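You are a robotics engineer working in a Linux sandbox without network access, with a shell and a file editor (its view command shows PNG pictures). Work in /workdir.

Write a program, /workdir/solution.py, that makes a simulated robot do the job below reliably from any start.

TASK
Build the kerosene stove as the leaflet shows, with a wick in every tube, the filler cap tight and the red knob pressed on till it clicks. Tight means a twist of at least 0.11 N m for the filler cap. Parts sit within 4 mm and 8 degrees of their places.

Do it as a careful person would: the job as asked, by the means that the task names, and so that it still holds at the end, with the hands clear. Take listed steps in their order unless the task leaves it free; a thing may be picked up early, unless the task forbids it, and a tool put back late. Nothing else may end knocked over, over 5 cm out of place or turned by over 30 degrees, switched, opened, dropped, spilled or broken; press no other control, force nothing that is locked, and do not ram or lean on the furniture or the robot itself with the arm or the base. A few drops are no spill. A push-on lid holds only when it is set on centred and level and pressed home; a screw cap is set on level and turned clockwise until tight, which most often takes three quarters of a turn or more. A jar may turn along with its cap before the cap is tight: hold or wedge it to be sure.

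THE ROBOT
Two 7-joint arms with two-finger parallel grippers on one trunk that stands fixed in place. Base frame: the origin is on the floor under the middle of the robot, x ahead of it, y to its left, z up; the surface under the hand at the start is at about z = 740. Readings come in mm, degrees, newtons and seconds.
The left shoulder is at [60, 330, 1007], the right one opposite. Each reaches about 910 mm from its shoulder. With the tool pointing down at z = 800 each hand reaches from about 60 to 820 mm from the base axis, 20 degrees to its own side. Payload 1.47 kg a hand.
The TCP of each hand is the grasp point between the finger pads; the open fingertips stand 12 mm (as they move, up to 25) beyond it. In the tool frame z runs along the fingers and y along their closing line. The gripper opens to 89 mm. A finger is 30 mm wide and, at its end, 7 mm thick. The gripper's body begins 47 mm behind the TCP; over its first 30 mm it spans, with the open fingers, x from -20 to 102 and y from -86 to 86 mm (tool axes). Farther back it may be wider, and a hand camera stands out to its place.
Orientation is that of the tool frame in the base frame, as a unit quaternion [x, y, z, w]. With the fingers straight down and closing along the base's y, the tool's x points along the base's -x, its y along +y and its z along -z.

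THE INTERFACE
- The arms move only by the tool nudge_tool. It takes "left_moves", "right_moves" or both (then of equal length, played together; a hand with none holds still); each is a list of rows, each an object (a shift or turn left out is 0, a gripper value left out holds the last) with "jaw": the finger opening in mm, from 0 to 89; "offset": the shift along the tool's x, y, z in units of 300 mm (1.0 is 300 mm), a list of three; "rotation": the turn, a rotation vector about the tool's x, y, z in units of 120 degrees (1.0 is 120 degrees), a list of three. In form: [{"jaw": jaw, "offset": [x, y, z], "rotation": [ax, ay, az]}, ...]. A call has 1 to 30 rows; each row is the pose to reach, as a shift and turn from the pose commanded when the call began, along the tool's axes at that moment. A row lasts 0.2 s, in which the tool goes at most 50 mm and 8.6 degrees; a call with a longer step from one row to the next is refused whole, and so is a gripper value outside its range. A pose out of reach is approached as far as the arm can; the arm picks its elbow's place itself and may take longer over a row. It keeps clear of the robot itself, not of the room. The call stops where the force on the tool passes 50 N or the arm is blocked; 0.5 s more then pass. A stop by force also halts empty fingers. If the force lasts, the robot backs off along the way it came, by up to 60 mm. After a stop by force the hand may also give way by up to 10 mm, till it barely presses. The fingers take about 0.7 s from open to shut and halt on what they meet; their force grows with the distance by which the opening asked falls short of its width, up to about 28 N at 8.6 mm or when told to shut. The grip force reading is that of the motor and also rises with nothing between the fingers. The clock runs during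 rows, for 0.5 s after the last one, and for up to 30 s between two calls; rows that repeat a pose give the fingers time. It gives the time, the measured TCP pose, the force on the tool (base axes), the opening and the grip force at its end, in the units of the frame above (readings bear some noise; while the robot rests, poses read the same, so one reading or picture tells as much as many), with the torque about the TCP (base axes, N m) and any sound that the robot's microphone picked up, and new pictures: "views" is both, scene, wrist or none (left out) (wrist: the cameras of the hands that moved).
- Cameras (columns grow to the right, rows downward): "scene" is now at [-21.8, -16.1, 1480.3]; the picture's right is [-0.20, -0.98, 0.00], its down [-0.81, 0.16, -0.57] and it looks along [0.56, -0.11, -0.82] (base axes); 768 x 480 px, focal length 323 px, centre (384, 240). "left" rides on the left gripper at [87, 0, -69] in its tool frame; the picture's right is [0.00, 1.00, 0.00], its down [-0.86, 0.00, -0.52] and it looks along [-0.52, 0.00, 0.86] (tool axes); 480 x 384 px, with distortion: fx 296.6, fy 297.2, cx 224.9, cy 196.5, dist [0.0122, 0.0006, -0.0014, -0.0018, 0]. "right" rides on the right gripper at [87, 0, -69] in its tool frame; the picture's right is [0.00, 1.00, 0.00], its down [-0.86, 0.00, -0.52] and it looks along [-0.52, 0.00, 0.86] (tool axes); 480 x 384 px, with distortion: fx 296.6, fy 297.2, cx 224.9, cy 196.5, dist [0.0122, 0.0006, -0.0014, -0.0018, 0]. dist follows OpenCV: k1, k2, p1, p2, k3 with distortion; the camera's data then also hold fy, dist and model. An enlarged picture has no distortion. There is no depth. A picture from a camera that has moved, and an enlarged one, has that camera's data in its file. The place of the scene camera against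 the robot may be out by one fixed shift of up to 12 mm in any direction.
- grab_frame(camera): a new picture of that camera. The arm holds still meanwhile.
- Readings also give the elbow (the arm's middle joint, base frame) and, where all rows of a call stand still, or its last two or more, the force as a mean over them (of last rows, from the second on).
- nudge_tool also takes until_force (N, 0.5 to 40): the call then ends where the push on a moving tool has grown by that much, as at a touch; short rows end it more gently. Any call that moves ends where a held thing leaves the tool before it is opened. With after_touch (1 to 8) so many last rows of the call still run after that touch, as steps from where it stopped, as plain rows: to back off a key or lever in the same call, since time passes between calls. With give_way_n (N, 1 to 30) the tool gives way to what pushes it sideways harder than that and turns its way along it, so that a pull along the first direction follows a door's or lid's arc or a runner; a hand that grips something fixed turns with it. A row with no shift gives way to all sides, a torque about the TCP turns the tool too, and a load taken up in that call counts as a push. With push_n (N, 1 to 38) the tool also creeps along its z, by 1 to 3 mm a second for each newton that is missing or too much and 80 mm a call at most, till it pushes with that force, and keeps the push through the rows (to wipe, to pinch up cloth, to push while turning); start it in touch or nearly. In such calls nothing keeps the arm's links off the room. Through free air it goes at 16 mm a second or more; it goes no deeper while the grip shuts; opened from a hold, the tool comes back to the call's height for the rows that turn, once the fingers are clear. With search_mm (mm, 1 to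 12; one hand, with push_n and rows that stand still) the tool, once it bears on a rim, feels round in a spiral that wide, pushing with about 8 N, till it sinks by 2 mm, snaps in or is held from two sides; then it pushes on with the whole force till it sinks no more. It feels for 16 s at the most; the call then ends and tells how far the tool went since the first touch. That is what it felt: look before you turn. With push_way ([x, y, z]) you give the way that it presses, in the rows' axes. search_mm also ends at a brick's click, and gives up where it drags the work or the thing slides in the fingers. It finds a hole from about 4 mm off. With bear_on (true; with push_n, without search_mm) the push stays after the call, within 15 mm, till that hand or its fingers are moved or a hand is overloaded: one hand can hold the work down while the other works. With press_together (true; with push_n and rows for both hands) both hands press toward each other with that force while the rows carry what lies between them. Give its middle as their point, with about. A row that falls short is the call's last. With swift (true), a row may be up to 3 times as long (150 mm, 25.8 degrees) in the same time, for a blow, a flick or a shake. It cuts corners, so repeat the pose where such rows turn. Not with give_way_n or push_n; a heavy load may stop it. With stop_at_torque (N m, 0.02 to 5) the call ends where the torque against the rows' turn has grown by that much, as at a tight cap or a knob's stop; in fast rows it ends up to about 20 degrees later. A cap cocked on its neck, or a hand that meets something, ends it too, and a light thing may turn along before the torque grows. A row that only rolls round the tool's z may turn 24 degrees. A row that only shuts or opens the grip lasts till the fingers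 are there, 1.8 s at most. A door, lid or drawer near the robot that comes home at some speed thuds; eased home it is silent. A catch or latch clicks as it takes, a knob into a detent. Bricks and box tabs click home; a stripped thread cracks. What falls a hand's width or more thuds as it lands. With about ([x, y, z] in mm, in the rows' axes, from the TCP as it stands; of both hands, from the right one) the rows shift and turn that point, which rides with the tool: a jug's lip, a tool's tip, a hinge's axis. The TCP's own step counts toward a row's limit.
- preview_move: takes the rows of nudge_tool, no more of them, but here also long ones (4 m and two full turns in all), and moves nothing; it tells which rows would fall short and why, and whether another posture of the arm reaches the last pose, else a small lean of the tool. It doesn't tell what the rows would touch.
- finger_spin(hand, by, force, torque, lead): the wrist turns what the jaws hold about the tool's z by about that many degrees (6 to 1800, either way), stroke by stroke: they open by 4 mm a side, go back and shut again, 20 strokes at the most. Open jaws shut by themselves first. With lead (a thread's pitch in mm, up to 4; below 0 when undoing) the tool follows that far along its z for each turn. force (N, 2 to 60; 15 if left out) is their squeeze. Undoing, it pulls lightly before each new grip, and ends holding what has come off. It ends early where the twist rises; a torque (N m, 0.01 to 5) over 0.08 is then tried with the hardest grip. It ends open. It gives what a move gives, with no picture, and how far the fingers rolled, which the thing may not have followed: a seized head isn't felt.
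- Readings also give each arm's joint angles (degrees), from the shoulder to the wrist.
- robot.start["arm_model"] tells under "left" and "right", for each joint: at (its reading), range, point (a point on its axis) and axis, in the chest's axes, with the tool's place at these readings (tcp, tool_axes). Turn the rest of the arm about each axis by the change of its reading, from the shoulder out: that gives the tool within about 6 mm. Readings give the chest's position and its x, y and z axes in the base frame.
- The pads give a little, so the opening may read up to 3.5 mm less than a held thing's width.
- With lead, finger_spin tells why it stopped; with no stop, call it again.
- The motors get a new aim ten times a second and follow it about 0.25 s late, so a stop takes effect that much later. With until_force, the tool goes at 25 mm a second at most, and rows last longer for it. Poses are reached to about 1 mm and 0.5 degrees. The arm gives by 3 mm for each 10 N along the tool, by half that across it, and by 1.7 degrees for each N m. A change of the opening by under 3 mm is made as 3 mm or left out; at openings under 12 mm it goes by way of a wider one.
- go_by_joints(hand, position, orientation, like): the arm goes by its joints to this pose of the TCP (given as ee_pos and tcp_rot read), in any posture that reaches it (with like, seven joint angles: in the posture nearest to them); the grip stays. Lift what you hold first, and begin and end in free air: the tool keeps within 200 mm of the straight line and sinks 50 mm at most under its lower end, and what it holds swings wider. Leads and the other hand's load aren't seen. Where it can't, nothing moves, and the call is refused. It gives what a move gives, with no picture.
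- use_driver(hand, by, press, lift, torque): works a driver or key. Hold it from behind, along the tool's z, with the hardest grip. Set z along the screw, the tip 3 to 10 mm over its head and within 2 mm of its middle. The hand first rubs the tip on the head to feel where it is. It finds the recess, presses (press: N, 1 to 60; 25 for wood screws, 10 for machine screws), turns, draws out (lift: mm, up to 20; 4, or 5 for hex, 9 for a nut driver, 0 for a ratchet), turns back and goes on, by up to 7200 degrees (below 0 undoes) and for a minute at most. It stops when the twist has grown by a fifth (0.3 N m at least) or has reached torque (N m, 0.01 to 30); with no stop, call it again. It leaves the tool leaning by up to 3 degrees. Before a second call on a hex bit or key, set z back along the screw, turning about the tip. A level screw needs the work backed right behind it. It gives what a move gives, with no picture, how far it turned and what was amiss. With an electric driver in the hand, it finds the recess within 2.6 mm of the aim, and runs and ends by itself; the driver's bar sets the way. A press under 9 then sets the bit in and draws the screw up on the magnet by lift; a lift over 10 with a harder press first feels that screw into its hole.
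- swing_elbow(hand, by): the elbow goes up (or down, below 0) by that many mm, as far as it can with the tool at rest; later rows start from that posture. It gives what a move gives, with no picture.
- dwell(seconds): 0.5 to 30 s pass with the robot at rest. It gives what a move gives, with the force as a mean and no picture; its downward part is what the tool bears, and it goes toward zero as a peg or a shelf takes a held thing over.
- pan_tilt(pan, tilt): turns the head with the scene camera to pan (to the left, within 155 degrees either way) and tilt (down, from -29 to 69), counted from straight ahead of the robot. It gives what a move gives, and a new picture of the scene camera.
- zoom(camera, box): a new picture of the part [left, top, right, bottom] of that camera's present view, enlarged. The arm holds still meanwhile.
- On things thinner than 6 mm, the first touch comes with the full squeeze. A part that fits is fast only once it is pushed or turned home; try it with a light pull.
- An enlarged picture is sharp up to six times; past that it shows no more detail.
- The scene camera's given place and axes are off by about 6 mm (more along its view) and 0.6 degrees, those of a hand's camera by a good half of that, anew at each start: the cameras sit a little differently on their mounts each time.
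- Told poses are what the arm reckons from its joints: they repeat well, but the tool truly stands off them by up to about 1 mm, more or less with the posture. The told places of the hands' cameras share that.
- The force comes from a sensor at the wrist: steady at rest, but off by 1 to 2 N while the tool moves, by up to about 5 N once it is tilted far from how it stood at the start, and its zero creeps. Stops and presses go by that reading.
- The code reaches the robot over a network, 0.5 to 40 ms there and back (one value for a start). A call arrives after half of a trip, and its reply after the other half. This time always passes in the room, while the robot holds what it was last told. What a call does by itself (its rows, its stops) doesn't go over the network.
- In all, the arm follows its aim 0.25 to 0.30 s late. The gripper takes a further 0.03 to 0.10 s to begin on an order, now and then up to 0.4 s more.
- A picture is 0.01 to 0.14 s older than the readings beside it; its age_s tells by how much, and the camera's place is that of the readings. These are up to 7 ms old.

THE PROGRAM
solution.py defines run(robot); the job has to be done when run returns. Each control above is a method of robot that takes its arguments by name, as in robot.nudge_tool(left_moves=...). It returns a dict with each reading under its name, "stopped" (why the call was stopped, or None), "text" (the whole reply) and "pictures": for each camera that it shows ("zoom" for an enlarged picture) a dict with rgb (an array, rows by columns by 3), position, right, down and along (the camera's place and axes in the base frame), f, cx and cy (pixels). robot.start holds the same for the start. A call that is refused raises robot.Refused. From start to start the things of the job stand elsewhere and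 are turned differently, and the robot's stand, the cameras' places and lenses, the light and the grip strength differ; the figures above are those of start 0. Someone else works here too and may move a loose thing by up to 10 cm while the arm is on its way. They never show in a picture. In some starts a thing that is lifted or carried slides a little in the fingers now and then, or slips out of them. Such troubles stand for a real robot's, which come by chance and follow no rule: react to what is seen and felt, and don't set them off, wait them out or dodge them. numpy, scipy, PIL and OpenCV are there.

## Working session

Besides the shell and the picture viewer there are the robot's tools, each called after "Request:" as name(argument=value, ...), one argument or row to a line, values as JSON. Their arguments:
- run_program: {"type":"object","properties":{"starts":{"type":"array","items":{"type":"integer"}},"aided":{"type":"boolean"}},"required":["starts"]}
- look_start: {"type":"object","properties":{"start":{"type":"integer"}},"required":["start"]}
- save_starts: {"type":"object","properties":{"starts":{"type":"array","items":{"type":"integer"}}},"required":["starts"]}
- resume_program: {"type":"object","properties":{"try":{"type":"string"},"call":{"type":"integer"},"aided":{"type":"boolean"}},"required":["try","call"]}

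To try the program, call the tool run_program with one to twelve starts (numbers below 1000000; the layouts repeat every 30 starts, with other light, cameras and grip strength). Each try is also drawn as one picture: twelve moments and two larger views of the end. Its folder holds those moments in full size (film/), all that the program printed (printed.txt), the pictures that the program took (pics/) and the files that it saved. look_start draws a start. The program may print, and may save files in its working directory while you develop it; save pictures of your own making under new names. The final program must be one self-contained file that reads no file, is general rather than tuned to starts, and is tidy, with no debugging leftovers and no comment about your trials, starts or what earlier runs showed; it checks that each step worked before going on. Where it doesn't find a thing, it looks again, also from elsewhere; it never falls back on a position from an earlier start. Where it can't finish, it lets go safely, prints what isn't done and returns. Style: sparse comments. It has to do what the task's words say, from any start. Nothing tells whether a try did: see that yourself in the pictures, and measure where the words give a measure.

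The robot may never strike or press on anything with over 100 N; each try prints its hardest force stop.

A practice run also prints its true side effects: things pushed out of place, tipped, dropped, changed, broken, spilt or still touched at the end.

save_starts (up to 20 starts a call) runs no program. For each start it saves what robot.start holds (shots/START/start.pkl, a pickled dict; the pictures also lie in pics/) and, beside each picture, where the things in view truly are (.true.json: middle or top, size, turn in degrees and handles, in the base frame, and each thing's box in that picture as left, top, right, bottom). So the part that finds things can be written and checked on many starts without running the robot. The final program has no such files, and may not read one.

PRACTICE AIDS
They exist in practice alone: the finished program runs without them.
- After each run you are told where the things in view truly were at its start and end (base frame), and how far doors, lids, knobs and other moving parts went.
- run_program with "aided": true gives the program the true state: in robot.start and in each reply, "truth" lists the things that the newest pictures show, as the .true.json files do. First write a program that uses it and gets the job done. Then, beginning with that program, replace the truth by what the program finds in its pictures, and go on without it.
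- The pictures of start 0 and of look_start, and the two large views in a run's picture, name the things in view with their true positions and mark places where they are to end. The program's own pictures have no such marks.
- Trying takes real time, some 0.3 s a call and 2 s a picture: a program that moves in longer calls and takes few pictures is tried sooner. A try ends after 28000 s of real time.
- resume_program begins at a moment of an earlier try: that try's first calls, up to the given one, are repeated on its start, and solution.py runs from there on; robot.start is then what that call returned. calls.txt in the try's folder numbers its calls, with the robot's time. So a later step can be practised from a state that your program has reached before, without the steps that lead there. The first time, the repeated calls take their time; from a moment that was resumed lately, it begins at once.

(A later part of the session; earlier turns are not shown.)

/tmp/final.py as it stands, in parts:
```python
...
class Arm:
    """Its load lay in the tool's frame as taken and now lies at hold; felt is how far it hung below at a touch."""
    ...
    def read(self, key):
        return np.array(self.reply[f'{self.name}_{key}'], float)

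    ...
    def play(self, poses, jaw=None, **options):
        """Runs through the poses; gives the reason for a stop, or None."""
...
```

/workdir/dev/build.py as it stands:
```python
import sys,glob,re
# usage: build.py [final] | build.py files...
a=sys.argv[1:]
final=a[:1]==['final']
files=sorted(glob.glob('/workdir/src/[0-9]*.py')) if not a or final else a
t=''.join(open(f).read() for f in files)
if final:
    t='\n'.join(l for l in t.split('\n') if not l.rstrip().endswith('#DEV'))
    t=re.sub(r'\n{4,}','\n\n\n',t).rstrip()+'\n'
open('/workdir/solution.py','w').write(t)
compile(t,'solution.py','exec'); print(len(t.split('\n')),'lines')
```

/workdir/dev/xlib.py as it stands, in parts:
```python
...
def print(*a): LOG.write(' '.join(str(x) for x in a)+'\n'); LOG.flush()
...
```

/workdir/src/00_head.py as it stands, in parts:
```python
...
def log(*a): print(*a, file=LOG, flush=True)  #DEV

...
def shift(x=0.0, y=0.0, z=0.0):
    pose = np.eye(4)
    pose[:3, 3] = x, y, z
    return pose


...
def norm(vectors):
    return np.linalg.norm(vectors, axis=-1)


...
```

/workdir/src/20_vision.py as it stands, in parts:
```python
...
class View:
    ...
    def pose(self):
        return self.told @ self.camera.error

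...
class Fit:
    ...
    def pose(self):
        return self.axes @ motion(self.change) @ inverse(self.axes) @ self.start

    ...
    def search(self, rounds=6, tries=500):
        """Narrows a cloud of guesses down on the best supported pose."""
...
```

```bash
cd /workdir && f() { sed -n "$2p" runs/$1/log.txt | grep -v "preview every\|way .* at\|noted" | tr -s ' ' | cut -c1-210; echo; }; f 034_start165 470,482; f 034_start165 566,578; f 034_start165 776,797;  f 034_start165 1610,1642; grep -n "50 N\|force" runs/034_start165/log.txt | cut -c1-300
```

```text
shove wick [267.01 434.5 753.96] left slant 15 way [60. 0.28] open 27 2
 play30 t 593.7 l [314.5, 386.8, 1150.2] y-134 l12 F [-0.5, -0.3, 0.8] Tz 0.01 w 67.5 q [36, 91, -165, 116, 50, 145, -52] b81 e [ 0.2 -0.1 0.2] 
 play9 t 596.0 l [329.8, 369.8, 1150.2] y-90 l0 F [-0.2, -0.2, 0.2] Tz 0.01 w 67.5 q [37, 87, -159, 107, 46, 151, -8] b82 e [-0.2 -0.2 0.2] 
 elbow 203 t 598.5 l [329.9, 369.9, 1150.0] y-90 l0 F [-0.3, 0.4, -0.1] Tz 0.01 w 67.5 q [150, 37, -167, 118, 7, 98, 71] b82 e [-0.1 -0.1 0. ] 
 untwist t 603.4 l [329.8, 369.6, 1150.2] y-90 l0 F [-0.1, -0.4, 0.3] Tz 0.03 w 67.5 q [-9, -36, 1, 118, 0, 97, 80] b82 e [0. 0. 0.] 
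 play25 t 609.0 l [226.0, 412.9, 849.2] y-180 l15 F [0.1, -0.3, -0.3] Tz 0.0 w 26.9 q [11, -44, -34, 167, -28, 70, 2] b63 e [-0.4 -1.3 -0.8] 
 settle [-0.22 1.31 0.84] [-0.32 0.07 -0.04]
 play3 t 610.2 l [226.8, 414.1, 850.2] y-180 l15 F [0.1, -0.5, -0.5] Tz 0.0 w 26.9 q [11, -44, -34, 167, -28, 70, 2] b63 e [ 0.4 -0.1 0.2] 
 elbow 24 t 611.3 l [227.0, 415.0, 850.3] y-180 l15 F [0.5, -0.4, -0.4] Tz 0.0 w 26.9 q [-4, -39, -18, 167, -17, 65, -7] b63 e [0.6 0.8 0.3] 

shove wick [276.41 435.24 754.02] left slant 15 way [50. 0.23] open 27 1
 play25 t 788.5 l [225.7, 454.6, 850.9] y0 l15 F [0.4, -0.4, -0.5] Tz -0.02 w 26.9 q [-64, -40, 37, 165, 16, 62, 134] b60 e [0.1 0.4 1. ] 
 elbow 24 t 789.6 l [225.7, 454.6, 850.9] y0 l15 F [0.5, -0.3, -0.4] Tz -0.02 w 26.9 q [-48, -35, 20, 165, 4, 60, 144] b60 e [0.1 0.4 1. ] 
 play16 t 793.4 l [225.7, 454.1, 785.4] y0 l15 F [0.4, -0.2, -0.1] Tz -0.01 w 26.9 q [-51, -21, 23, 170, 1, 42, 148] b43 e [ 0.1 -0.1 0.5] 
 play7 t 795.3 l [226.0, 454.4, 778.0] y0 l15 F [0.5, -0.1, 0.0] Tz -0.01 w 26.9 q [-51, -19, 24, 170, 1, 40, 149] b40 e [0.4 0.2 0.6] 
 play15 t 797.2 l [241.9, 454.6, 778.5] y-0 l15 F [0.3, -0.7, -0.4] Tz -0.04 w 26.9 q [-52, -16, 25, 167, 0, 40, 151] b40 e [-33.7 0.2 0.8] ["stopped in row 7 (left hand): the force on the tool changed by as mu
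 play11 t 799.9 l [240.4, 454.9, 848.2] y-0 l15 F [0.1, -0.5, -0.4] Tz -0.03 w 26.9 q [-48, -31, 21, 163, 4, 59, 146] b59 e [ 0.1 0.3 -0.2] 
 play25 t 805.5 l [330.4, 369.9, 1149.8] y-90 l0 F [-0.1, 0.1, -0.2] Tz -0.02 w 26.9 q [-20, -36, 6, 118, 4, 98, 76] b82 e [ 0.4 -0.1 -0.2] 

 play30 t 1168.2 r [286.0, 381.2, 934.3] y-176 l35 F [0.9, -0.1, -0.5] Tz 0.07 w 9.4 q [50, 51, 26, 59, 12, 56, 49] b44 e [-1. -0.6 0.4] 
 play8 t 1170.4 r [287.0, 381.1, 854.0] y-176 l34 F [0.7, 0.0, -0.1] Tz 0.06 w 9.4 q [49, 56, 26, 65, 13, 47, 45] b37 e [-0. -0.7 0.1] 
 play10 t 1172.9 r [286.6, 381.4, 804.0] y-176 l34 F [0.6, 0.2, -0.3] Tz 0.05 w 9.4 q [50, 60, 26, 65, 13, 43, 43] b34 e [-0.4 -0.4 0.1] 
 play3 t 1174.3 r [286.6, 381.4, 804.0] y-176 l34 F [0.6, 0.1, -0.3] Tz 0.04 w 17.8 q [50, 60, 26, 65, 13, 43, 43] b34 e [-0.4 -0.4 0.1] 
 play6 t 1176.0 r [286.4, 381.6, 864.4] y-176 l34 F [0.9, 0.2, -0.5] Tz 0.07 w 17.8 q [50, 55, 26, 64, 13, 48, 46] b38 e [-0.6 -0.2 0.5] 
#### laid [274.48 395.06 749.68] 178
==== wick go 0 t 1176 cpu 273
 play9 t 1179.1 r [286.8, 381.0, 919.5] y-176 l34 F [0.6, 0.3, -0.4] Tz 0.05 w 17.8 q [50, 51, 25, 61, 13, 54, 48] b43 e [-0.2 -0.8 0.6] 
 play3 t 1180.4 r [286.8, 381.0, 919.5] y-176 l34 F [0.5, 0.2, -0.5] Tz 0.04 w 30.1 q [50, 51, 25, 61, 13, 54, 48] b43 e [-0.2 -0.8 0.6] 
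 play30 t 1182.3 r [279.7, 340.8, 1051.6] y-177 l34 F [1.3, -0.8, -3.2] Tz 0.03 w 30.1 q [47, 38, 26, 61, 15, 66, 54] b51 e [-50.3 710.8 -98.4] ['stops so far: 1, the hardest at 50 N', 'stopped in row 7 (left h
 play15 t 1185.9 r [269.0, 310.3, 1165.4] y-178 l35 F [0.2, -6.2, -12.9] Tz -0.22 w 30.1 q [48, 37, 27, 45, 14, 83, 61] b57 e [-0.3 1.4 -4.6] ['stops so far: 1, the hardest at 50 N']
 settle [1.38 1.01 4.5 ] [-0.05 -0.8 0.69]
 play4 t 1187.7 r [269.0, 308.4, 1173.3] y-177 l35 F [0.4, 0.4, 0.7] Tz 0.04 w 30.1 q [47, 35, 27, 47, 14, 82, 60] b57 e [-0.3 -0.5 3.3] ['stops so far: 1, the hardest at 50 N', "stopped in row 4 (right hand): 
TROUBLE the right hand did not reach its place 
==== wick go 1 t 1188 cpu 273

 play11 t 2782.9 r [569.2, -40.5, 800.1] y-180 l30 F [0.8, 0.3, -1.1] Tz 0.03 w 25.5 q [11, 64, 30, 50, -11, 96, 33] b77 e [-0.4 1.1 -0.3] ['stops so far: 1, the hardest at 50 N']
 fit74 refit q 0.54 [('r', 134, 0.44), ('s', 76, 0.7)] at [526.7 -40.94 745.03] d [0.7 0.65 0.03] rot [ 0. -0. -0.2] lean 90.0 sd [0.54 0.39 0.19 0.1 0.1 ]
 play3 t 2784.4 r [569.3, -40.6, 800.3] y180 l30 F [0.7, 0.5, -0.9] Tz 0.05 w 25.5 q [10, 64, 30, 50, -11, 95, 33] b77 e [-1. 0.6 -0.2] ['stops so far: 1, the hardest at 50 N']
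 play9 t 2786.9 r [569.5, -40.5, 770.1] y180 l30 F [0.6, -0.1, -0.2] Tz 0.03 w 25.5 q [11, 66, 29, 51, -12, 93, 32] b78 e [-0.8 0.7 2. ] ['stops so far: 1, the hardest at 50 N', "stopped in row 9 (right hand): 
 play2 t 2787.8 r [569.5, -40.5, 770.1] y180 l30 F [0.7, 0.0, -0.4] Tz 0.03 w 25.5 q [11, 66, 29, 51, -12, 93, 32] b78 e [ 0. 0. -0.5] ['stops so far: 1, the hardest at 50 N']
 play3 t 2789.2 r [569.4, -40.5, 770.0] y180 l30 F [0.8, 0.3, -0.7] Tz 0.04 w 10.1 q [11, 66, 29, 51, -12, 93, 32] b78 e [-0.1 0. -0.6] ['stops so far: 1, the hardest at 50 N']
 play5 t 2790.7 r [569.6, -40.5, 815.0] y180 l30 F [0.9, 0.2, -1.0] Tz 0.03 w 10.1 q [11, 63, 29, 49, -10, 97, 33] b76 e [ 0.1 -0. -0.6] ['stops so far: 1, the hardest at 50 N']
 play29 t 2797.7 r [284.7, 361.6, 915.0] y-19 l27 F [0.7, 0.6, -0.9] Tz 0.0 w 10.1 q [55, 53, 42, 62, -61, 70, -55] b48 e [ 0.4 0.6 -0.7] ['stops so far: 1, the hardest at 50 N']
 play11 t 2800.4 r [242.5, 423.5, 856.3] y3 l28 F [0.8, 0.3, -0.7] Tz 0.04 w 10.1 q [56, 63, 46, 59, -67, 56, -71] b37 e [0.1 0.3 0.6] ['stops so far: 1, the hardest at 50 N']
 elbow 29 t 2801.3 r [242.3, 423.7, 856.5] y3 l28 F [0.7, 0.3, -0.9] Tz 0.02 w 10.1 q [59, 60, 39, 59, -61, 53, -72] b37 e [-0.1 0.5 0.8] ['right hand out of reach, approached as far as the arm can: row 1', 'st
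 play10 t 2803.5 r [242.6, 423.1, 830.8] y3 l28 F [0.8, 0.1, -1.0] Tz 0.04 w 10.1 q [50, 72, 63, 59, -86, 63, -68] b34 e [ 0.2 -0.1 25.1] ['right hand out of reach, approached as far as the arm can: row 5 (row 
TROUBLE out of reach 
==== wick go 1 t 2804 cpu 754
 play9 t 2806.5 r [242.4, 423.1, 885.9] y3 l28 F [0.9, 0.1, -0.8] Tz 0.05 w 10.1 q [51, 68, 65, 57, -82, 67, -71] b40 e [-0.2 0. 0.1] ['stops so far: 1, the hardest at 50 N']
 preview right hand would fall short: row 4, 5, 6, 7, 8, 9, 10, 11, 12, 13, 14, 15, 16, 17, 18, 19, 20, 21, 22, 23, 24, 25, 26, 27, 28, 29, 30 (row 4: the arm would meet the other arm; short by 16.0 mm and 0.0 
 preview right hand would fall short: row 2, 3, 4, 5, 6, 7, 8, 9, 10, 11, 12, 13, 14, 15, 16, 17, 18, 19, 20, 21, 22, 23, 24, 25, 26, 27, 28, 29, 30 (row 2: the arm would meet the other arm; short by 4.0 mm and
 preview right hand would fall short: row 3, 4, 5, 6, 7, 8, 9, 10, 11, 12, 13, 14, 15, 16, 17, 18, 19, 20, 21, 22, 23, 24, 25, 26, 27, 28, 29, 30 (row 3: the arm would meet the other arm; short by 13.0 mm and 0
 preview right hand would fall short: row 11, 12, 13, 14, 15, 16, 17, 18, 19, 20, 21, 22, 23, 24, 25, 26, 27, 28, 29, 30 (row 11: the arm would meet the other arm; short by 4.0 mm and 0.0 degrees; another postu
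 play10 t 2809.4 r [241.0, 420.4, 1019.8] y3 l28 F [1.0, 0.3, -1.0] Tz 0.04 w 10.1 q [59, 62, 68, 40, -77, 80, -82] b58 e [-0.7 0.9 -0.2] ['stops so far: 1, the hardest at 50 N']
TROUBLE it found no way there; nothing moved Traceback (most recent call last):

194:    play11 t 236.5 l [436.2, 94.5, 874.2] y-72 l12 F [-0.3, -1.0, 0.5] Tz -0.01 w 10.1 q [6, 10, 29, 120, -13, 60, 151] b59 e [-0.3 -0.3  1.7] ["stopped in row 11 (left hand): the force on the tool changed by as much as was asked; the commanded pose now lies on the row's line, as far along as th
226:    play11 t 269.7 l [414.6, 25.3, 875.2] y-137 l22 F [-1.1, -0.6, 1.5] Tz -0.02 w 10.1 q [15, 9, 35, 124, -34, 54, 115] b44 e [ 0.6 -0.   1.8] ["stopped in row 11 (left hand): the force on the tool changed by as much as was asked; the commanded pose now lies on the row's line, as far along as t
258:    play11 t 301.4 l [415.7, 110.7, 874.5] y148 l12 F [0.3, -0.7, 0.2] Tz 0.0 w 10.1 q [27, 6, 3, 123, 0, 62, 0] b63 e [ 0.2 -0.3  2.2] ["stopped in row 11 (left hand): the force on the tool changed by as much as was asked; the commanded pose now lies on the row's line, as far along as the tool 
323:    play11 t 368.2 l [388.3, 111.0, 874.1] y3 l12 F [0.0, -0.4, -0.6] Tz 0.01 w 10.1 q [27, 0, 2, 131, 7, 58, -150] b58 e [-0.4  0.2  1.9] ["stopped in row 11 (left hand): the force on the tool changed by as much as was asked; the commanded pose now lies on the row's line, as far along as the to
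356:    play11 t 405.8 l [369.0, 40.7, 873.6] y143 l12 F [0.4, -0.8, 1.0] Tz 0.0 w 10.1 q [-5, 10, 49, 123, -6, 61, 11] b61 e [-0.  -0.1  1.4] ["stopped in row 11 (left hand): the force on the tool changed by as much as was asked; the commanded pose now lies on the row's line, as far along as the to
388:    play11 t 438.9 l [364.5, 92.9, 871.5] y-147 l0 F [0.8, -0.3, 1.1] Tz 0.01 w 9.4 q [-28, -17, 65, 141, 21, 49, 54] b46 e [ 0.3 -0.   1.3] ["stopped in row 11 (left hand): the force on the tool changed by as much as was asked; the commanded pose now lies on the row's line, as far along as the 
485:    play18 t 618.1 l [229.7, 415.2, 778.0] y-180 l15 F [0.3, -0.3, -0.4] Tz 0.02 w 26.9 q [-3, -22, -21, 172, -20, 44, -6] b42 e [-56.7   0.7   0.2] ["stopped in row 3 (left hand): the force on the tool changed by as much as was asked; the commanded pose now lies on the row's line, as far along 
527:    play18 t 706.2 l [234.6, 453.6, 777.6] y-0 l15 F [-0.2, -0.2, -0.6] Tz 0.0 w 26.9 q [-55, -18, 29, 169, 2, 40, 149] b40 e [-45.6  -0.9  -0.1] ["stopped in row 7 (left hand): the force on the tool changed by as much as was asked; the commanded pose now lies on the row's line, as far along as 
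573:    play15 t 797.2 l [241.9, 454.6, 778.5] y-0 l15 F [0.3, -0.7, -0.4] Tz -0.04 w 26.9 q [-52, -16, 25, 167, 0, 40, 151] b40 e [-33.7   0.2   0.8] ["stopped in row 7 (left hand): the force on the tool changed by as much as was asked; the commanded pose now lies on the row's line, as far along as
616:    play15 t 887.5 l [246.0, 471.6, 773.8] y-2 l15 F [-0.1, -0.4, -0.2] Tz -0.01 w 59.8 q [-65, -13, 36, 165, 0, 38, 147] b38 e [-31.4   0.8   0.3] ["stopped in row 8 (left hand): the force on the tool changed by as much as was asked; the commanded pose now lies on the row's line, as far along a
661:    play9 t 972.5 l [321.3, 430.9, 774.1] y177 l0 F [-0.8, 0.0, 0.7] Tz 0.01 w 25.9 q [5, -11, -30, 167, -14, 24, -14] b24 e [-0.1 -0.2  1.6] ["stopped in row 9 (left hand): the force on the tool changed by as much as was asked; the commanded pose now lies on the row's line, as far along as the 
670:    play17 t 989.7 l [575.9, -16.3, 765.4] y-135 l0 F [-0.7, 0.1, -0.2] Tz -0.01 w 10.1 q [30, 43, 4, 88, -3, 48, 81] b48 e [ 0.1  0.  23.8] ["stopped in row 6 (left hand): the force on the tool changed by as much as was asked; the commanded pose now lies on the row's line, as far along as the t
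748:    play9 t 1127.0 r [211.7, 356.7, 775.0] y173 l0 F [0.5, -0.1, 0.3] Tz 0.0 w 25.5 q [68, 63, 18, 52, -18, 66, 91] b65 e [-0.2  0.4  2.5] ["stopped in row 9 (right hand): the force on the tool changed by as much as was asked; the commanded pose now lies on the row's line, as far along as the to
757:    play17 t 1144.4 r [523.5, -41.0, 765.9] y180 l0 F [0.4, 0.0, 0.2] Tz 0.02 w 10.1 q [21, 31, 11, 110, -9, 39, 38] b39 e [-0.1 -0.1 24.3] ["stopped in row 5 (right hand): the force on the tool changed by as much as was asked; the commanded pose now lies on the row's line, as far along as the t
769:    play9 t 1156.9 r [569.1, -41.4, 770.2] y180 l30 F [0.1, 0.1, 0.4] Tz 0.03 w 25.5 q [17, 63, 14, 51, 0, 92, 27] b78 e [-0.3 -0.   2. ] ["stopped in row 9 (right hand): the force on the tool changed by as much as was asked; the commanded pose now lies on the row's line, as far along as the too
790:    play30 t 1182.3 r [279.7, 340.8, 1051.6] y-177 l34 F [1.3, -0.8, -3.2] Tz 0.03 w 30.1 q [47, 38, 26, 61, 15, 66, 54] b51 e [-50.3 710.8 -98.4] ['stops so far: 1, the hardest at 50 N', 'stopped in row 7 (left hand): the force on the tool passed its limit at 50 N (the readings are from after t
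793:    play15 t 1185.9 r [269.0, 310.3, 1165.4] y-178 l35 F [0.2, -6.2, -12.9] Tz -0.22 w 30.1 q [48, 37, 27, 45, 14, 83, 61] b57 e [-0.3  1.4 -4.6] ['stops so far: 1, the hardest at 50 N']
795:    play4 t 1187.7 r [269.0, 308.4, 1173.3] y-177 l35 F [0.4, 0.4, 0.7] Tz 0.04 w 30.1 q [47, 35, 27, 47, 14, 82, 60] b57 e [-0.3 -0.5  3.3] ['stops so far: 1, the hardest at 50 N', "stopped in row 4 (right hand): the force on the tool changed by as much as was asked; the commanded pose now lies
800:    play24 t 1193.1 r [330.3, -370.1, 1152.2] y90 l0 F [0.5, 0.0, -0.2] Tz 0.0 w 30.1 q [-4, -36, -2, 118, -1, 98, 83] b82 e [ 0.3 -0.1  2.2] ['stops so far: 1, the hardest at 50 N']
802:    play3 t 1194.3 r [329.2, -370.0, 1150.3] y90 l0 F [0.9, 0.3, -0.2] Tz 0.01 w 30.1 q [-4, -36, -2, 118, -1, 98, 83] b82 e [-0.8  0.   0.3] ['stops so far: 1, the hardest at 50 N']
805:    play23 t 1200.4 l [268.9, 316.5, 1165.3] y104 l2 F [-0.3, 0.3, 0.0] Tz -0.01 w 30.1 q [36, -50, -15, 121, -10, 107, -52] b75 e [ 0.8  5.4 15.3] ['stops so far: 1, the hardest at 50 N']
806:    play10 t 1202.9 l [260.8, 305.4, 1094.3] y82 l2 F [-0.6, 0.1, 0.4] Tz 0.0 w 30.1 q [43, -59, -18, 136, -14, 100, -66] b83 e [ 0.9  2.1 15.6] ['stops so far: 1, the hardest at 50 N']
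808:    play6 t 1204.7 l [260.2, 303.1, 1078.9] y82 l0 F [-0.5, -0.1, -0.1] Tz 0.01 w 30.1 q [43, -59, -18, 138, -15, 99, -66] b85 e [ 0.3 -0.2  0.2] ['stops so far: 1, the hardest at 50 N']
811:    play19 t 1209.2 l [364.4, 412.7, 1078.6] y-168 l0 F [-0.7, -0.1, 0.0] Tz -0.01 w 30.1 q [10, -34, -18, 127, -10, 85, 7] b84 e [-0.5  0.1 -0.1] ['stops so far: 1, the hardest at 50 N']
814:    play19 t 1213.7 l [226.1, 473.2, 1078.5] y-58 l0 F [-0.6, 0.0, 0.4] Tz 0.0 w 30.1 q [-27, -51, -7, 138, -5, 93, 88] b87 e [-0.1 -0.7 -0.2] ['stops so far: 1, the hardest at 50 N']
817:    play13 t 1216.9 l [330.0, 369.5, 1150.0] y-90 l0 F [-0.7, -0.2, 0.1] Tz 0.0 w 30.1 q [-15, -36, 4, 118, 2, 97, 78] b82 e [ 0.  -0.5  0. ] ['stops so far: 1, the hardest at 50 N']
823:    play23 t 1233.1 l [270.6, 311.4, 1149.9] y104 l0 F [-0.4, 0.3, 0.2] Tz -0.02 w 30.1 q [38, -51, -15, 124, -12, 105, -50] b77 e [-0.1  0.4 -0.1] ['stops so far: 1, the hardest at 50 N']
824:    play11 t 1235.8 l [263.1, 302.8, 1053.8] y82 l0 F [-0.7, 0.1, 0.1] Tz 0.0 w 30.1 q [45, -61, -20, 143, -17, 96, -65] b89 e [ 0.3 -0.4 -0. ] ['stops so far: 1, the hardest at 50 N']
825:    elbow 25 t 1237.0 l [263.0, 302.7, 1053.8] y82 l0 F [-0.8, -0.2, 0.2] Tz -0.01 w 30.1 q [24, -56, -9, 144, -7, 92, -79] b89 e [ 0.2 -0.5 -0. ] ['stops so far: 1, the hardest at 50 N']
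828:    play19 t 1241.5 l [368.6, 411.8, 1053.5] y-169 l0 F [-0.9, -0.2, 0.5] Tz 0.0 w 30.1 q [-9, -31, -3, 131, -2, 80, -1] b80 e [ 0.3 -0.2 -0.3] ['stops so far: 1, the hardest at 50 N']
831:    play19 t 1246.0 l [229.5, 473.8, 1053.7] y-58 l0 F [-0.6, -0.2, 0.3] Tz -0.01 w 30.1 q [-45, -51, 3, 142, 2, 89, 78] b89 e [-0.4 -0.1 -0.1] ['stops so far: 1, the hardest at 50 N']
< truncated lines 88-393 >
...2, 48] b39 e [ 0.8 -0.4 25.2] ['stops so far: 1, the hardest at 50 N', "stopped in row 5 (right hand): the force on the tool changed by as much as was asked; the commanded pose now lies 
1605:    play3 t 2775.3 r [524.4, -41.2, 766.8] y180 l0 F [0.8, 0.4, -0.7] Tz 0.02 w 16.4 q [4, 35, 29, 109, -25, 42, 48] b39 e [0. 0. 0.] ['stops so far: 1, the hardest at 50 N']
1606:    play6 t 2777.0 r [524.2, -40.9, 795.8] y180 l0 F [0.6, 0.3, -0.9] Tz 0.01 w 16.4 q [3, 31, 31, 109, -22, 45, 47] b43 e [-0.2  0.3 -0.5] ['stops so far: 1, the hardest at 50 N']
1613:    play11 t 2782.9 r [569.2, -40.5, 800.1] y-180 l30 F [0.8, 0.3, -1.1] Tz 0.03 w 25.5 q [11, 64, 30, 50, -11, 96, 33] b77 e [-0.4  1.1 -0.3] ['stops so far: 1, the hardest at 50 N']
1615:    play3 t 2784.4 r [569.3, -40.6, 800.3] y180 l30 F [0.7, 0.5, -0.9] Tz 0.05 w 25.5 q [10, 64, 30, 50, -11, 95, 33] b77 e [-1.   0.6 -0.2] ['stops so far: 1, the hardest at 50 N']
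1616:    play9 t 2786.9 r [569.5, -40.5, 770.1] y180 l30 F [0.6, -0.1, -0.2] Tz 0.03 w 25.5 q [11, 66, 29, 51, -12, 93, 32] b78 e [-0.8  0.7  2. ] ['stops so far: 1, the hardest at 50 N', "stopped in row 9 (right hand): the force on the tool changed by as much as was asked; the commanded pose now li
1617:    play2 t 2787.8 r [569.5, -40.5, 770.1] y180 l30 F [0.7, 0.0, -0.4] Tz 0.03 w 25.5 q [11, 66, 29, 51, -12, 93, 32] b78 e [ 0.   0.  -0.5] ['stops so far: 1, the hardest at 50 N']
1618:    play3 t 2789.2 r [569.4, -40.5, 770.0] y180 l30 F [0.8, 0.3, -0.7] Tz 0.04 w 10.1 q [11, 66, 29, 51, -12, 93, 32] b78 e [-0.1  0.  -0.6] ['stops so far: 1, the hardest at 50 N']
1619:    play5 t 2790.7 r [569.6, -40.5, 815.0] y180 l30 F [0.9, 0.2, -1.0] Tz 0.03 w 10.1 q [11, 63, 29, 49, -10, 97, 33] b76 e [ 0.1 -0.  -0.6] ['stops so far: 1, the hardest at 50 N']
1624:    play29 t 2797.7 r [284.7, 361.6, 915.0] y-19 l27 F [0.7, 0.6, -0.9] Tz 0.0 w 10.1 q [55, 53, 42, 62, -61, 70, -55] b48 e [ 0.4  0.6 -0.7] ['stops so far: 1, the hardest at 50 N']
1625:    play11 t 2800.4 r [242.5, 423.5, 856.3] y3 l28 F [0.8, 0.3, -0.7] Tz 0.04 w 10.1 q [56, 63, 46, 59, -67, 56, -71] b37 e [0.1 0.3 0.6] ['stops so far: 1, the hardest at 50 N']
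1626:    elbow 29 t 2801.3 r [242.3, 423.7, 856.5] y3 l28 F [0.7, 0.3, -0.9] Tz 0.02 w 10.1 q [59, 60, 39, 59, -61, 53, -72] b37 e [-0.1  0.5  0.8] ['right hand out of reach, approached as far as the arm can: row 1', 'stops so far: 1, the hardest at 50 N']
1627:    play10 t 2803.5 r [242.6, 423.1, 830.8] y3 l28 F [0.8, 0.1, -1.0] Tz 0.04 w 10.1 q [50, 72, 63, 59, -86, 63, -68] b34 e [ 0.2 -0.1 25.1] ['right hand out of reach, approached as far as the arm can: row 5 (row 5: the arm would meet the other arm; short by 8.0 mm and 0.0 degrees)', 'stops so 
1630:    play9 t 2806.5 r [242.4, 423.1, 885.9] y3 l28 F [0.9, 0.1, -0.8] Tz 0.05 w 10.1 q [51, 68, 65, 57, -82, 67, -71] b40 e [-0.2  0.   0.1] ['stops so far: 1, the hardest at 50 N']
1641:    play10 t 2809.4 r [241.0, 420.4, 1019.8] y3 l28 F [1.0, 0.3, -1.0] Tz 0.04 w 10.1 q [59, 62, 68, 40, -77, 80, -82] b58 e [-0.7  0.9 -0.2] ['stops so far: 1, the hardest at 50 N']
1676:    play10 t 2812.6 r [236.4, 399.4, 1075.7] y3 l28 F [0.7, 0.3, -0.8] Tz 0.04 w 10.1 q [58, 57, 69, 40, -74, 84, -83] b63 e [-0.3  0.6  0.7] ['stops so far: 1, the hardest at 50 N']
1687:    play5 t 2814.5 r [236.5, 399.4, 1075.5] y3 l28 F [0.9, 0.3, -0.9] Tz 0.04 w 10.1 q [58, 57, 69, 40, -74, 84, -83] b63 e [-0.2  0.6  0.5] ['stops so far: 1, the hardest at 50 N']
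1732:    play5 t 2816.5 r [236.5, 399.4, 1075.5] y3 l28 F [0.7, 0.5, -0.8] Tz 0.02 w 10.1 q [58, 57, 69, 40, -74, 84, -83] b63 e [-0.2  0.6  0.5] ['stops so far: 1, the hardest at 50 N']
1733:    untwist t 2820.4 r [329.8, -370.4, 1150.3] y90 l0 F [0.7, 0.2, -0.9] Tz 0.0 w 10.1 q [-9, -36, 0, 118, 0, 97, 81] b82 e [0. 0. 0.] ['stops so far: 1, the hardest at 50 N']
1736:    play8 t 2822.6 r [330.0, -369.4, 1149.3] y90 l0 F [0.8, 0.3, -0.9] Tz 0.01 w 10.1 q [-9, -36, 0, 118, 0, 97, 81] b82 e [ 0.   0.6 -0.7] ['stops so far: 1, the hardest at 50 N']
1743:    play30 t 2830.1 r [290.0, 288.9, 1144.5] y-178 l41 F [0.5, 0.1, -0.7] Tz 0.04 w 10.1 q [41, 39, 28, 47, 22, 87, 54] b49 e [0.  0.7 0.3] ['stops so far: 1, the hardest at 50 N']
1744:    play16 t 2833.8 r [310.0, 339.9, 846.9] y-178 l41 F [0.9, 0.0, -0.7] Tz 0.07 w 10.1 q [43, 57, 26, 64, 22, 58, 36] b38 e [ 0.8 -0.1 -0.2] ['stops so far: 1, the hardest at 50 N']
1745:    play10 t 2836.4 r [310.3, 340.6, 796.4] y-178 l41 F [0.9, 0.2, -0.8] Tz 0.09 w 10.1 q [44, 62, 26, 63, 22, 54, 33] b36 e [ 1.1  0.6 -0.7] ['stops so far: 1, the hardest at 50 N']
1746:    play3 t 2837.7 r [310.3, 340.6, 796.5] y-178 l41 F [0.8, 0.1, -0.6] Tz 0.07 w 17.8 q [44, 62, 26, 63, 22, 54, 33] b36 e [ 1.1  0.6 -0.6] ['stops so far: 1, the hardest at 50 N']
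1747:    play6 t 2839.4 r [310.1, 340.2, 856.7] y-178 l41 F [0.9, 0.3, -0.7] Tz 0.09 w 17.8 q [43, 56, 26, 64, 22, 58, 36] b39 e [ 0.9  0.2 -0.4] ['stops so far: 1, the hardest at 50 N']
1750:    play9 t 2842.5 r [310.4, 340.1, 912.3] y-178 l41 F [0.8, 0.1, -0.9] Tz 0.07 w 17.8 q [43, 52, 26, 61, 22, 64, 40] b42 e [1.2 0.1 0.2] ['stops so far: 1, the hardest at 50 N']
1751:    play3 t 2843.8 r [310.4, 340.1, 912.3] y-178 l41 F [0.8, 0.3, -0.9] Tz 0.08 w 30.1 q [43, 52, 26, 61, 22, 64, 40] b42 e [1.2 0.1 0.2] ['stops so far: 1, the hardest at 50 N']
1754:    play29 t 2850.2 r [330.5, -369.9, 1149.5] y90 l0 F [0.9, 0.1, -0.7] Tz 0.01 w 30.1 q [-10, -36, 1, 118, 0, 97, 80] b82 e [ 0.5  0.1 -0.5] ['stops so far: 1, the hardest at 50 N']
1757:    play23 t 2856.5 l [271.7, 281.6, 1150.0] y102 l0 F [-0.8, 0.2, 0.1] Tz 0.0 w 30.1 q [32, -47, -9, 123, -7, 103, -53] b77 e [-0.   0.5  0. ] ['stops so far: 1, the hardest at 50 N']
1758:    play11 t 2859.2 l [261.3, 265.4, 1074.1] y71 l0 F [-1.0, -0.1, 0.2] Tz -0.01 w 29.7 q [43, -55, -13, 139, -11, 95, -74] b87 e [-0.2 -0.   0.7] ['stops so far: 1, the hardest at 50 N']
1761:    play19 t 2863.8 l [385.0, 353.3, 1073.0] y-179 l0 F [-0.8, 0.1, 0.5] Tz 0.0 w 30.1 q [8, -30, -9, 126, -4, 83, 1] b83 e [-1.   1.3 -0.4] ['stops so far: 1, the hardest at 50 N']
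1763:    play3 t 2864.9 l [385.9, 352.0, 1074.2] y-180 l0 F [-0.8, -0.1, 0.7] Tz -0.02 w 30.1 q [9, -30, -9, 127, -5, 82, 1] b83 e [-0.1  0.   0.8] ['stops so far: 1, the hardest at 50 N']
1766:    play19 t 2869.4 l [261.5, 438.9, 1073.7] y-70 l1 F [-0.5, -0.3, -0.1] Tz -0.01 w 30.1 q [-25, -49, -1, 138, -1, 90, 83] b89 e [-0.5 -0.4  0.3] ['stops so far: 1, the hardest at 50 N']
1769:    play11 t 2872.2 l [330.1, 368.9, 1150.1] y-90 l0 F [-0.7, 0.3, -0.2] Tz 0.0 w 30.1 q [-17, -37, 5, 118, 3, 97, 77] b82 e [ 0.1 -1.1  0.1] ['stops so far: 1, the hardest at 50 N']
1775:    play23 t 2887.6 l [272.8, 283.2, 1149.6] y102 l0 F [-0.6, 1.0, -0.1] Tz 0.01 w 30.1 q [37, -48, -11, 123, -9, 103, -51] b77 e [-0.7 -0.2 -0.4] ['stops so far: 1, the hardest at 50 N']
1776:    play12 t 2890.5 l [263.5, 268.0, 1052.4] y71 l0 F [-0.7, 0.3, 0.2] Tz 0.0 w 30.1 q [46, -57, -16, 143, -14, 92, -71] b90 e [ 0.  -0.2 -0.5] ['stops so far: 1, the hardest at 50 N']
1779:    play19 t 2895.0 l [387.1, 356.0, 1053.1] y-179 l0 F [-0.9, -0.2, -0.2] Tz 0.0 w 30.1 q [15, -30, -15, 130, -7, 79, 4] b79 e [ 0.3 -0.4  0.2] ['stops so far: 1, the hardest at 50 N']
1782:    play19 t 2899.5 l [261.2, 441.3, 1053.5] y-69 l0 F [-0.5, -0.2, 0.2] Tz 0.0 w 30.1 q [-22, -50, -4, 142, -3, 87, 86] b88 e [-0.6 -0.8  0.6] ['stops so far: 1, the hardest at 50 N']
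1785:    play12 t 2902.5 l [329.9, 369.3, 1149.9] y-90 l0 F [-1.0, 0.1, 0.0] Tz 0.0 w 30.1 q [-12, -36, 2, 118, 1, 97, 79] b82 e [-0.1 -0.7 -0.1] ['stops so far: 1, the hardest at 50 N']
1794:    play24 t 2930.1 l [294.8, 358.0, 1150.5] y102 l38 F [-0.4, 2.9, -1.0] Tz 0.0 w 60.9 q [51, -77, -39, 129, -11, 94, -51] b55 e [-0.7 -0.4  0.5] ['stops so far: 1, the hardest at 50 N']
1795:    play14 t 2933.4 l [294.5, 358.5, 807.9] y95 l40 F [-0.8, 2.6, -1.2] Tz 0.07 w 60.9 q [37, -88, -95, 159, -55, 73, -75] b43 e [0.5 0.6 0.3] ['stops so far: 1, the hardest at 50 N']
1796:    elbow 291 t 2935.5 l [294.5, 358.3, 807.8] y95 l40 F [-0.6, 2.7, -1.0] Tz 0.06 w 60.9 q [15, -17, -53, 163, 26, 51, -140] b43 e [0.5 0.4 0.2] ['stops so far: 1, the hardest at 50 N']
1798:    play3 t 2937.1 l [296.5, 357.9, 807.9] y95 l40 F [-0.5, 3.0, -1.2] Tz 0.04 w 60.9 q [16, -17, -53, 163, 27, 51, -140] b42 e [0.7 0.5 0.4] ['stops so far: 1, the hardest at 50 N']
1799:    play9 t 2939.4 l [297.6, 358.8, 777.4] y95 l40 F [-1.0, 4.0, 1.1] Tz 0.07 w 60.9 q [24, -5, -58, 161, 40, 49, -153] b36 e [1.8 1.4 3.3] ['stops so far: 1, the hardest at 50 N', "stopped in row 9 (left hand): the force on the tool changed by as much as was asked; the commanded pose now lies 
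1800:    play2 t 2940.3 l [297.7, 358.7, 777.4] y95 l40 F [-0.5, 3.5, -0.5] Tz 0.04 w 60.9 q [24, -5, -58, 161, 40, 49, -153] b36 e [ 0.1 -0.1 -0.5] ['stops so far: 1, the hardest at 50 N']
1801:    play3 t 2941.7 l [298.7, 359.1, 778.6] y95 l40 F [0.2, 4.1, 2.5] Tz 0.03 w 53.9 q [24, -5, -58, 161, 40, 49, -152] b36 e [1.1 0.3 0.7] ['stops so far: 1, the hardest at 50 N']
1802:    play5 t 2943.2 l [297.2, 358.6, 822.8] y95 l40 F [-0.4, 2.8, -1.1] Tz 0.03 w 53.9 q [13, -21, -51, 163, 23, 52, -135] b45 e [-0.4 -0.2 -0.1] ['stops so far: 1, the hardest at 50 N']
1805:    play30 t 2950.1 l [560.8, -50.2, 900.8] y135 l0 F [-0.7, 0.1, 0.7] Tz 0.01 w 53.9 q [33, 34, 5, 80, -2, 65, -6] b65 e [ 0.2 -0.3  0.6] ['stops so far: 1, the hardest at 50 N']
1806:    play7 t 2952.0 l [561.0, -49.6, 809.5] y135 l0 F [-0.8, 0.0, 0.0] Tz 0.02 w 53.9 q [33, 40, 4, 85, -3, 53, -5] b54 e [0.4 0.3 0.1] ['stops so far: 1, the hardest at 50 N']
1807:    play10 t 2954.6 l [560.4, -49.6, 769.2] y135 l0 F [-0.7, -0.2, 0.2] Tz 0.0 w 53.9 q [33, 44, 4, 86, -4, 49, -5] b49 e [-0.2  0.3 -0.2] ['stops so far: 1, the hardest at 50 N']
1808:    play17 t 2956.1 l [560.6, -49.9, 766.1] y135 l0 F [-1.0, 0.1, 0.7] Tz 0.02 w 53.9 q [33, 44, 4, 86, -4, 48, -5] b49 e [-0.   0.  26.7] ['stops so far: 1, the hardest at 50 N', "stopped in row 5 (left hand): the force on the tool changed by as much as was asked; the commanded pose now lies o
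1809:    play3 t 2957.4 l [560.8, -50.0, 765.7] y135 l0 F [-0.9, 0.2, 0.5] Tz 0.01 w 58.8 q [33, 44, 4, 86, -4, 49, -5] b49 e [ 0.2 -0.1 -0.4] ['stops so far: 1, the hardest at 50 N']
1810:    play6 t 2959.2 l [560.5, -50.1, 794.2] y135 l0 F [-0.7, 0.2, 0.6] Tz 0.0 w 58.8 q [33, 42, 4, 86, -4, 52, -5] b52 e [-0.1 -0.2 -0.1] ['stops so far: 1, the hardest at 50 N']
1817:    play20 t 2968.0 l [562.9, -30.5, 799.9] y45 l30 F [-0.2, 1.1, -1.1] Tz 0.09 w 25.9 q [0, 54, 38, 78, -1, 63, -106] b54 e [ 0.3 -0.1 -0.7] ['stops so far: 1, the hardest at 50 N']
1818:    elbow 20 t 2969.1 l [563.1, -30.5, 800.1] y45 l30 F [0.2, 1.5, -0.9] Tz 0.09 w 25.9 q [13, 49, 19, 77, 15, 65, -115] b54 e [ 0.5 -0.1 -0.5] ['stops so far: 1, the hardest at 50 N']
1820:    play3 t 2970.6 l [561.3, -30.4, 800.0] y45 l30 F [0.2, 0.9, -1.6] Tz 0.06 w 25.9 q [13, 48, 19, 78, 15, 65, -115] b54 e [-0.5  0.3 -0.6] ['stops so far: 1, the hardest at 50 N']
1821:    play9 t 2972.9 l [562.3, -30.6, 769.0] y45 l30 F [0.5, 0.8, 1.1] Tz 0.05 w 25.9 q [13, 52, 18, 78, 15, 62, -116] b51 e [0.5 0.1 0.9] ['stops so far: 1, the hardest at 50 N']
1822:    play3 t 2974.5 l [562.5, -30.4, 769.0] y45 l30 F [0.4, 0.9, 1.6] Tz 0.03 w 10.1 q [13, 52, 18, 78, 15, 62, -116] b51 e [0.7 0.3 0.9] ['stops so far: 1, the hardest at 50 N']
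1823:    play5 t 2976.0 l [561.5, -31.7, 812.9] y45 l30 F [0.1, 0.9, -1.4] Tz 0.06 w 10.1 q [12, 48, 19, 77, 15, 66, -114] b54 e [-0.3 -1.  -0.2] ['stops so far: 1, the hardest at 50 N']
1827:    play29 t 2983.4 l [335.3, 57.3, 900.1] y19 l60 F [-2.6, 0.7, 2.4] Tz -0.21 w 10.1 q [37, -5, 34, 147, -67, 64, -41] b20 e [ 0.2 -1.9  0.5] ['stops so far: 1, the hardest at 50 N']
1829:    play3 t 2984.6 l [335.0, 59.8, 900.1] y18 l60 F [-2.6, 0.9, 2.0] Tz -0.21 w 10.1 q [38, -5, 34, 148, -68, 64, -41] b19 e [-0.1  0.6  0.5] ['stops so far: 1, the hardest at 50 N']
1834:    play5 t 2987.2 l [332.9, 61.0, 900.9] y18 l60 F [-2.2, 1.0, 2.4] Tz -0.22 w 10.1 q [38, -7, 34, 149, -67, 63, -41] b19 e [ 0.1  0.8 -0.2] ['stops so far: 1, the hardest at 50 N']
1835:    play5 t 2988.8 l [333.1, 61.2, 890.2] y18 l60 F [-2.9, 0.6, 2.2] Tz -0.2 w 10.1 q [37, -4, 34, 149, -69, 63, -38] b18 e [0.3 1.  0.1] ['stops so far: 1, the hardest at 50 N']
1836:    play9 t 2991.1 l [332.3, 61.2, 883.6] y18 l60 F [-2.9, 1.2, 5.5] Tz -0.17 w 10.1 q [37, -3, 35, 149, -70, 64, -37] b17 e [-0.5  1.   1.5] ['stops so far: 1, the hardest at 50 N']
1837:    play5 t 2992.2 l [332.0, 60.8, 883.5] y18 l60 F [-3.2, 0.6, 3.3] Tz -0.18 w 10.1 q [37, -3, 35, 149, -70, 64, -37] b17 e [-0.8  0.6  8.4] ['stops so far: 1, the hardest at 50 N', "stopped in row 3 (left hand): the force on the tool changed by as much as was asked; the commanded pose now lie
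1839:    play4 t 2993.5 l [332.6, 61.0, 889.6] y18 l60 F [-2.9, 0.9, 2.2] Tz -0.24 w 10.1 q [37, -4, 35, 149, -69, 64, -38] b18 e [ 0.6  0.2 -0.5] ['stops so far: 1, the hardest at 50 N']
1840:    play3 t 2994.7 l [334.9, 60.7, 889.7] y19 l59 F [-2.5, 0.8, 2.4] Tz -0.22 w 10.1 q [37, -4, 34, 148, -69, 63, -38] b18 e [ 0.8  0.1 -0.4] ['stops so far: 1, the hardest at 50 N']
1841:    play9 t 2997.0 l [334.9, 61.1, 881.7] y19 l59 F [-2.6, 0.9, 2.1] Tz -0.22 w 10.1 q [37, -3, 34, 148, -70, 63, -36] b17 e [ 0.8  0.5 -0.4] ['stops so far: 1, the hardest at 50 N']
1842:    play5 t 2998.5 l [335.1, 60.9, 875.7] y19 l59 F [-2.4, 0.8, 2.6] Tz -0.21 w 10.1 q [37, -1, 34, 148, -71, 63, -35] b16 e [1.  0.3 0.6] ['stops so far: 1, the hardest at 50 N']
1844:    play3 t 2999.9 l [335.1, 61.0, 875.7] y19 l59 F [-2.3, 0.7, 2.6] Tz -0.19 w 16.8 q [37, -1, 34, 148, -71, 63, -35] b16 e [1.  0.4 0.6] ['stops so far: 1, the hardest at 50 N']
1845:    play8 t 3002.0 l [335.2, 61.4, 930.3] y19 l59 F [-2.7, 0.5, 2.2] Tz -0.18 w 16.8 q [38, -12, 33, 148, -63, 62, -47] b22 e [ 1.   0.4 -0.2] ['stops so far: 1, the hardest at 50 N']
1850:    play9 t 3005.7 l [334.7, 61.5, 985.1] y19 l59 F [-2.6, 0.7, 2.3] Tz -0.19 w 16.8 q [40, -20, 31, 147, -56, 63, -58] b26 e [ 0.5  0.5 -0.4] ['stops so far: 1, the hardest at 50 N']
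1851:    play3 t 3007.1 l [334.7, 61.5, 985.2] y19 l59 F [-2.5, 0.7, 2.4] Tz -0.2 w 30.1 q [40, -20, 31, 147, -56, 63, -58] b26 e [ 0.5  0.5 -0.3] ['stops so far: 1, the hardest at 50 N']
1854:    play29 t 3013.5 l [331.8, 267.1, 1148.4] y-179 l20 F [-0.1, -0.5, -0.4] Tz -0.02 w 30.1 q [0, -19, 6, 104, 5, 114, 9] b65 e [ 0.4  1.6 -1.6] ['stops so far: 1, the hardest at 50 N']
1855:    play15 t 3017.1 l [330.5, 371.6, 1148.6] y-90 l1 F [-0.5, 0.3, 0.3] Tz 0.01 w 30.1 q [-24, -37, 9, 118, 6, 98, 73] b82 e [ 0.5  1.6 -1.4] ['stops so far: 1, the hardest at 50 N']
1857:    play3 t 3018.2 l [330.7, 369.5, 1149.8] y-90 l0 F [-1.0, 0.2, 0.2] Tz 0.0 w 30.1 q [-24, -37, 9, 118, 5, 98, 73] b82 e [ 0.7 -0.5 -0.2] ['stops so far: 1, the hardest at 50 N']
```

```bash
cd /workdir && cat > dev/t59.py <<'E'
import re,sys,glob
for d in sys.argv[1:]:
    L=open(f'/workdir/runs/{d}/log.txt').read().split('\n')
    for i,l in enumerate(L):
        if l.startswith('shove'):
            out=[]
            for m in L[i+1:i+30]:
                if re.match(r'\s+play',m):
                    z=re.search(r'[lr] \[(.*?)\] (\S+) (\S+) F \[(.*?)\]',m)
                    if float(z[1].split(',')[2])<784: out.append(f"[{z[1]}] F[{z[4]}]{'T' if 'stopped' in m else ''}")
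                    y=z[2]+z[3] if out and len(out)==1 else locals().get('y')
            print(' '.join(l.split())[11:80],y,' '.join(out).replace(', ',','))
E
python3 dev/t59.py 034_start165 034_start188 | cut -c1-200 | sed -n '1,9p;19,24p'
python3 - <<'E'
import re,glob
for d in sorted(glob.glob('/workdir/runs/03[0-2]_*')):
    c={'l':[],'r':[]}
    for m in open(d+'/log.txt'):
        z=re.match(r'\s+play\S* t \S+ ([lr]) \[(.*?)\]',m)
        if z: x,y,h=map(float,z[2].split(',')); c[z[1]].append((-y if z[1]=='l' else y,h,x))
    print(d[-3:],*[ '%s %.0f/%.0f'%(k,max(v)[0],max([a[0] for a in v if a[1]>1000])) for k,v in c.items()],end=' | ')
E
```

```text
[267.01 434.5 753.96] left slant 15 way [60. 0.28] open 27 2 y-180l15 [226.5,415.0,777.8] F[0.2,-0.5,-0.5] [229.7,415.2,778.0] F[0.3,-0.3,-0.4]T
[270.99 435.24 753.99] left slant 15 way [60. 0.28] open 27 1 y0l15 [220.0,453.8,777.1] F[0.4,-0.3,-0.3] [234.6,453.6,777.6] F[-0.2,-0.2,-0.6]T
[276.41 435.24 754.02] left slant 15 way [50. 0.23] open 27 1 y0l15 [226.0,454.4,778.0] F[0.5,-0.1,0.0] [241.9,454.6,778.5] F[0.3,-0.7,-0.4]T
[277.73 434.26 754. ] left slant 15 way [49.97 -1.63] open 60 2 y-2l15 [226.7,471.9,780.3] F[0.2,-0.4,0.0] [227.0,472.5,773.3] F[0.3,-0.2,0.0] [246.0,471.6,773.8] F[-0.1,-0.4,-0.2]T
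[279.25 394.69 753.98] left slant 15 way [50. -0.21] open 27 3 y180l15 [227.5,414.3,777.6] F[0.0,-0.7,-0.3] [237.1,413.9,777.4] F[-0.3,-0.3,0.1]T
[279.32 394.77 753.99] left slant 15 way [-70. 0.29] open 27 3 y180l15 [342.7,415.8,780.0] F[-0.3,-0.5,0.3]T [316.0,415.5,780.8] F[-0.3,-0.1,1.1]T
[274.81 395.78 753.97] left slant 15 way [50. -0.21] open 27 1 y180l15 [223.7,415.8,777.3] F[0.1,-0.4,0.0] [241.4,415.0,777.5] F[-0.2,-0.6,-0.3]T
[280.84 395.71 754. ] left slant 15 way [50. -0.21] open 27 3 y180l15 [230.1,415.8,777.2] F[0.0,-0.3,-0.6] [249.4,415.2,777.7] F[-0.8,-0.3,-0.5]T
[288.12 394.46 753.97] left slant 15 way [-80. 0.34] open 27 3 y180l15 [351.8,414.6,780.0] F[0.1,-0.4,-0.4]T [319.7,415.1,781.6] F[-0.5,-0.2,1.9]T
[369.49 411.12 754.01] left slant 0 way [69.87 4.25] open 27 2 y-176l0 [310.7,429.3,782.9] F[0.8,0.5,0.3] [310.9,429.4,775.4] F[0.8,0.5,0.1] [380.6,433.6,775.4] F[0.4,0.5,-0.2]
[367. 372.06 754.01] left slant 0 way [69.9 3.79] open 27 1 y-177l0 [311.1,350.0,783.1] F[1.0,0.0,0.5] [310.7,349.9,775.6] F[0.9,-0.1,0.4] [380.0,353.4,776.5] F[1.2,0.0,0.1]
[358.13 339.84 754.02] left slant 0 way [ 7.23 -129.8 ] open 27 1 y-87l0 [372.5,397.7,782.6] F[1.3,0.1,0.0] [371.7,397.9,774.7] F[1.0,0.3,0.1] [377.6,292.0,774.5] F[1.2,0.0,0.1]T
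156 l 105/105 r 72/72 | 157 l 61/61 r 147/91 | 158 l 6/6 r 106/74 | 160 l 125/80 r 64/34 | 161 l -60/-60 r 126/126 | 162 l 35/35 r 94/74 | 163 l 52/52 r 87/75 | 164 l 130/-3 r 317/115 | 165 l -16/-16 r 130/130 | 166 l 122/122 r -35/-35 | 167 l 140/-9 r 104/89 | 168 l 130/-23 r 157/95 | 161 l 210/64 r 127/127 | 165 l -16/-16 r 167/130 | 166 l 132/121 r 168/-14 | 169 l 85/22 r 101/65 | 175 l 77/34 r 112/88 | 176 l 115/101 r 55/9 | 177 l 57/57 r 149/96 | 178 l 122/82 r 72/-4 | 179 l 118/69 r 43/14 | 180 l 107/107 r 25/25 | 165 l 131/-2 r 166/131 | 178 l 121/82 r 42/-4 | 181 l 29/29 r 136/86 | 182 l 122/-26 r 159/102 | 183 l 76/23 r 97/57 | 184 l 105/105 r 23/10 | 185 l 128/82 r 33/-6 | 186 l 106/106 r 70/70 | 187 l 63/63 r 144/90 | 188 l 9/9 r 103/91 | 
```

```bash
cd /workdir && grep -n " 79[3-7]\.[0-9]" runs/034_start165/calls.txt | cut -c1-140; cat > dev/p_push.py <<'E'


def run(robot):
    arm = Arm(robot, 'left')
    start = arm.pose
    for i in range(1, 15):
        arm.play([shift(2.5 * i) @ start] * 3)
        print(i, arm.pose[:3, 3], arm.read('ft_force'), arm.read('ft_torque'))
        if i in (3, 8, 14):
            robot.zoom(camera='left', box=[120, 120, 360, 312])
        if norm(arm.read('ft_force')) > 15: break
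E
python3 dev/build.py src/*.py dev/p_push.py
```

```text
451:451 793.4 s nudge_tool
452:452 795.3 s nudge_tool
453:453 797.2 s nudge_tool
2374 lines
```

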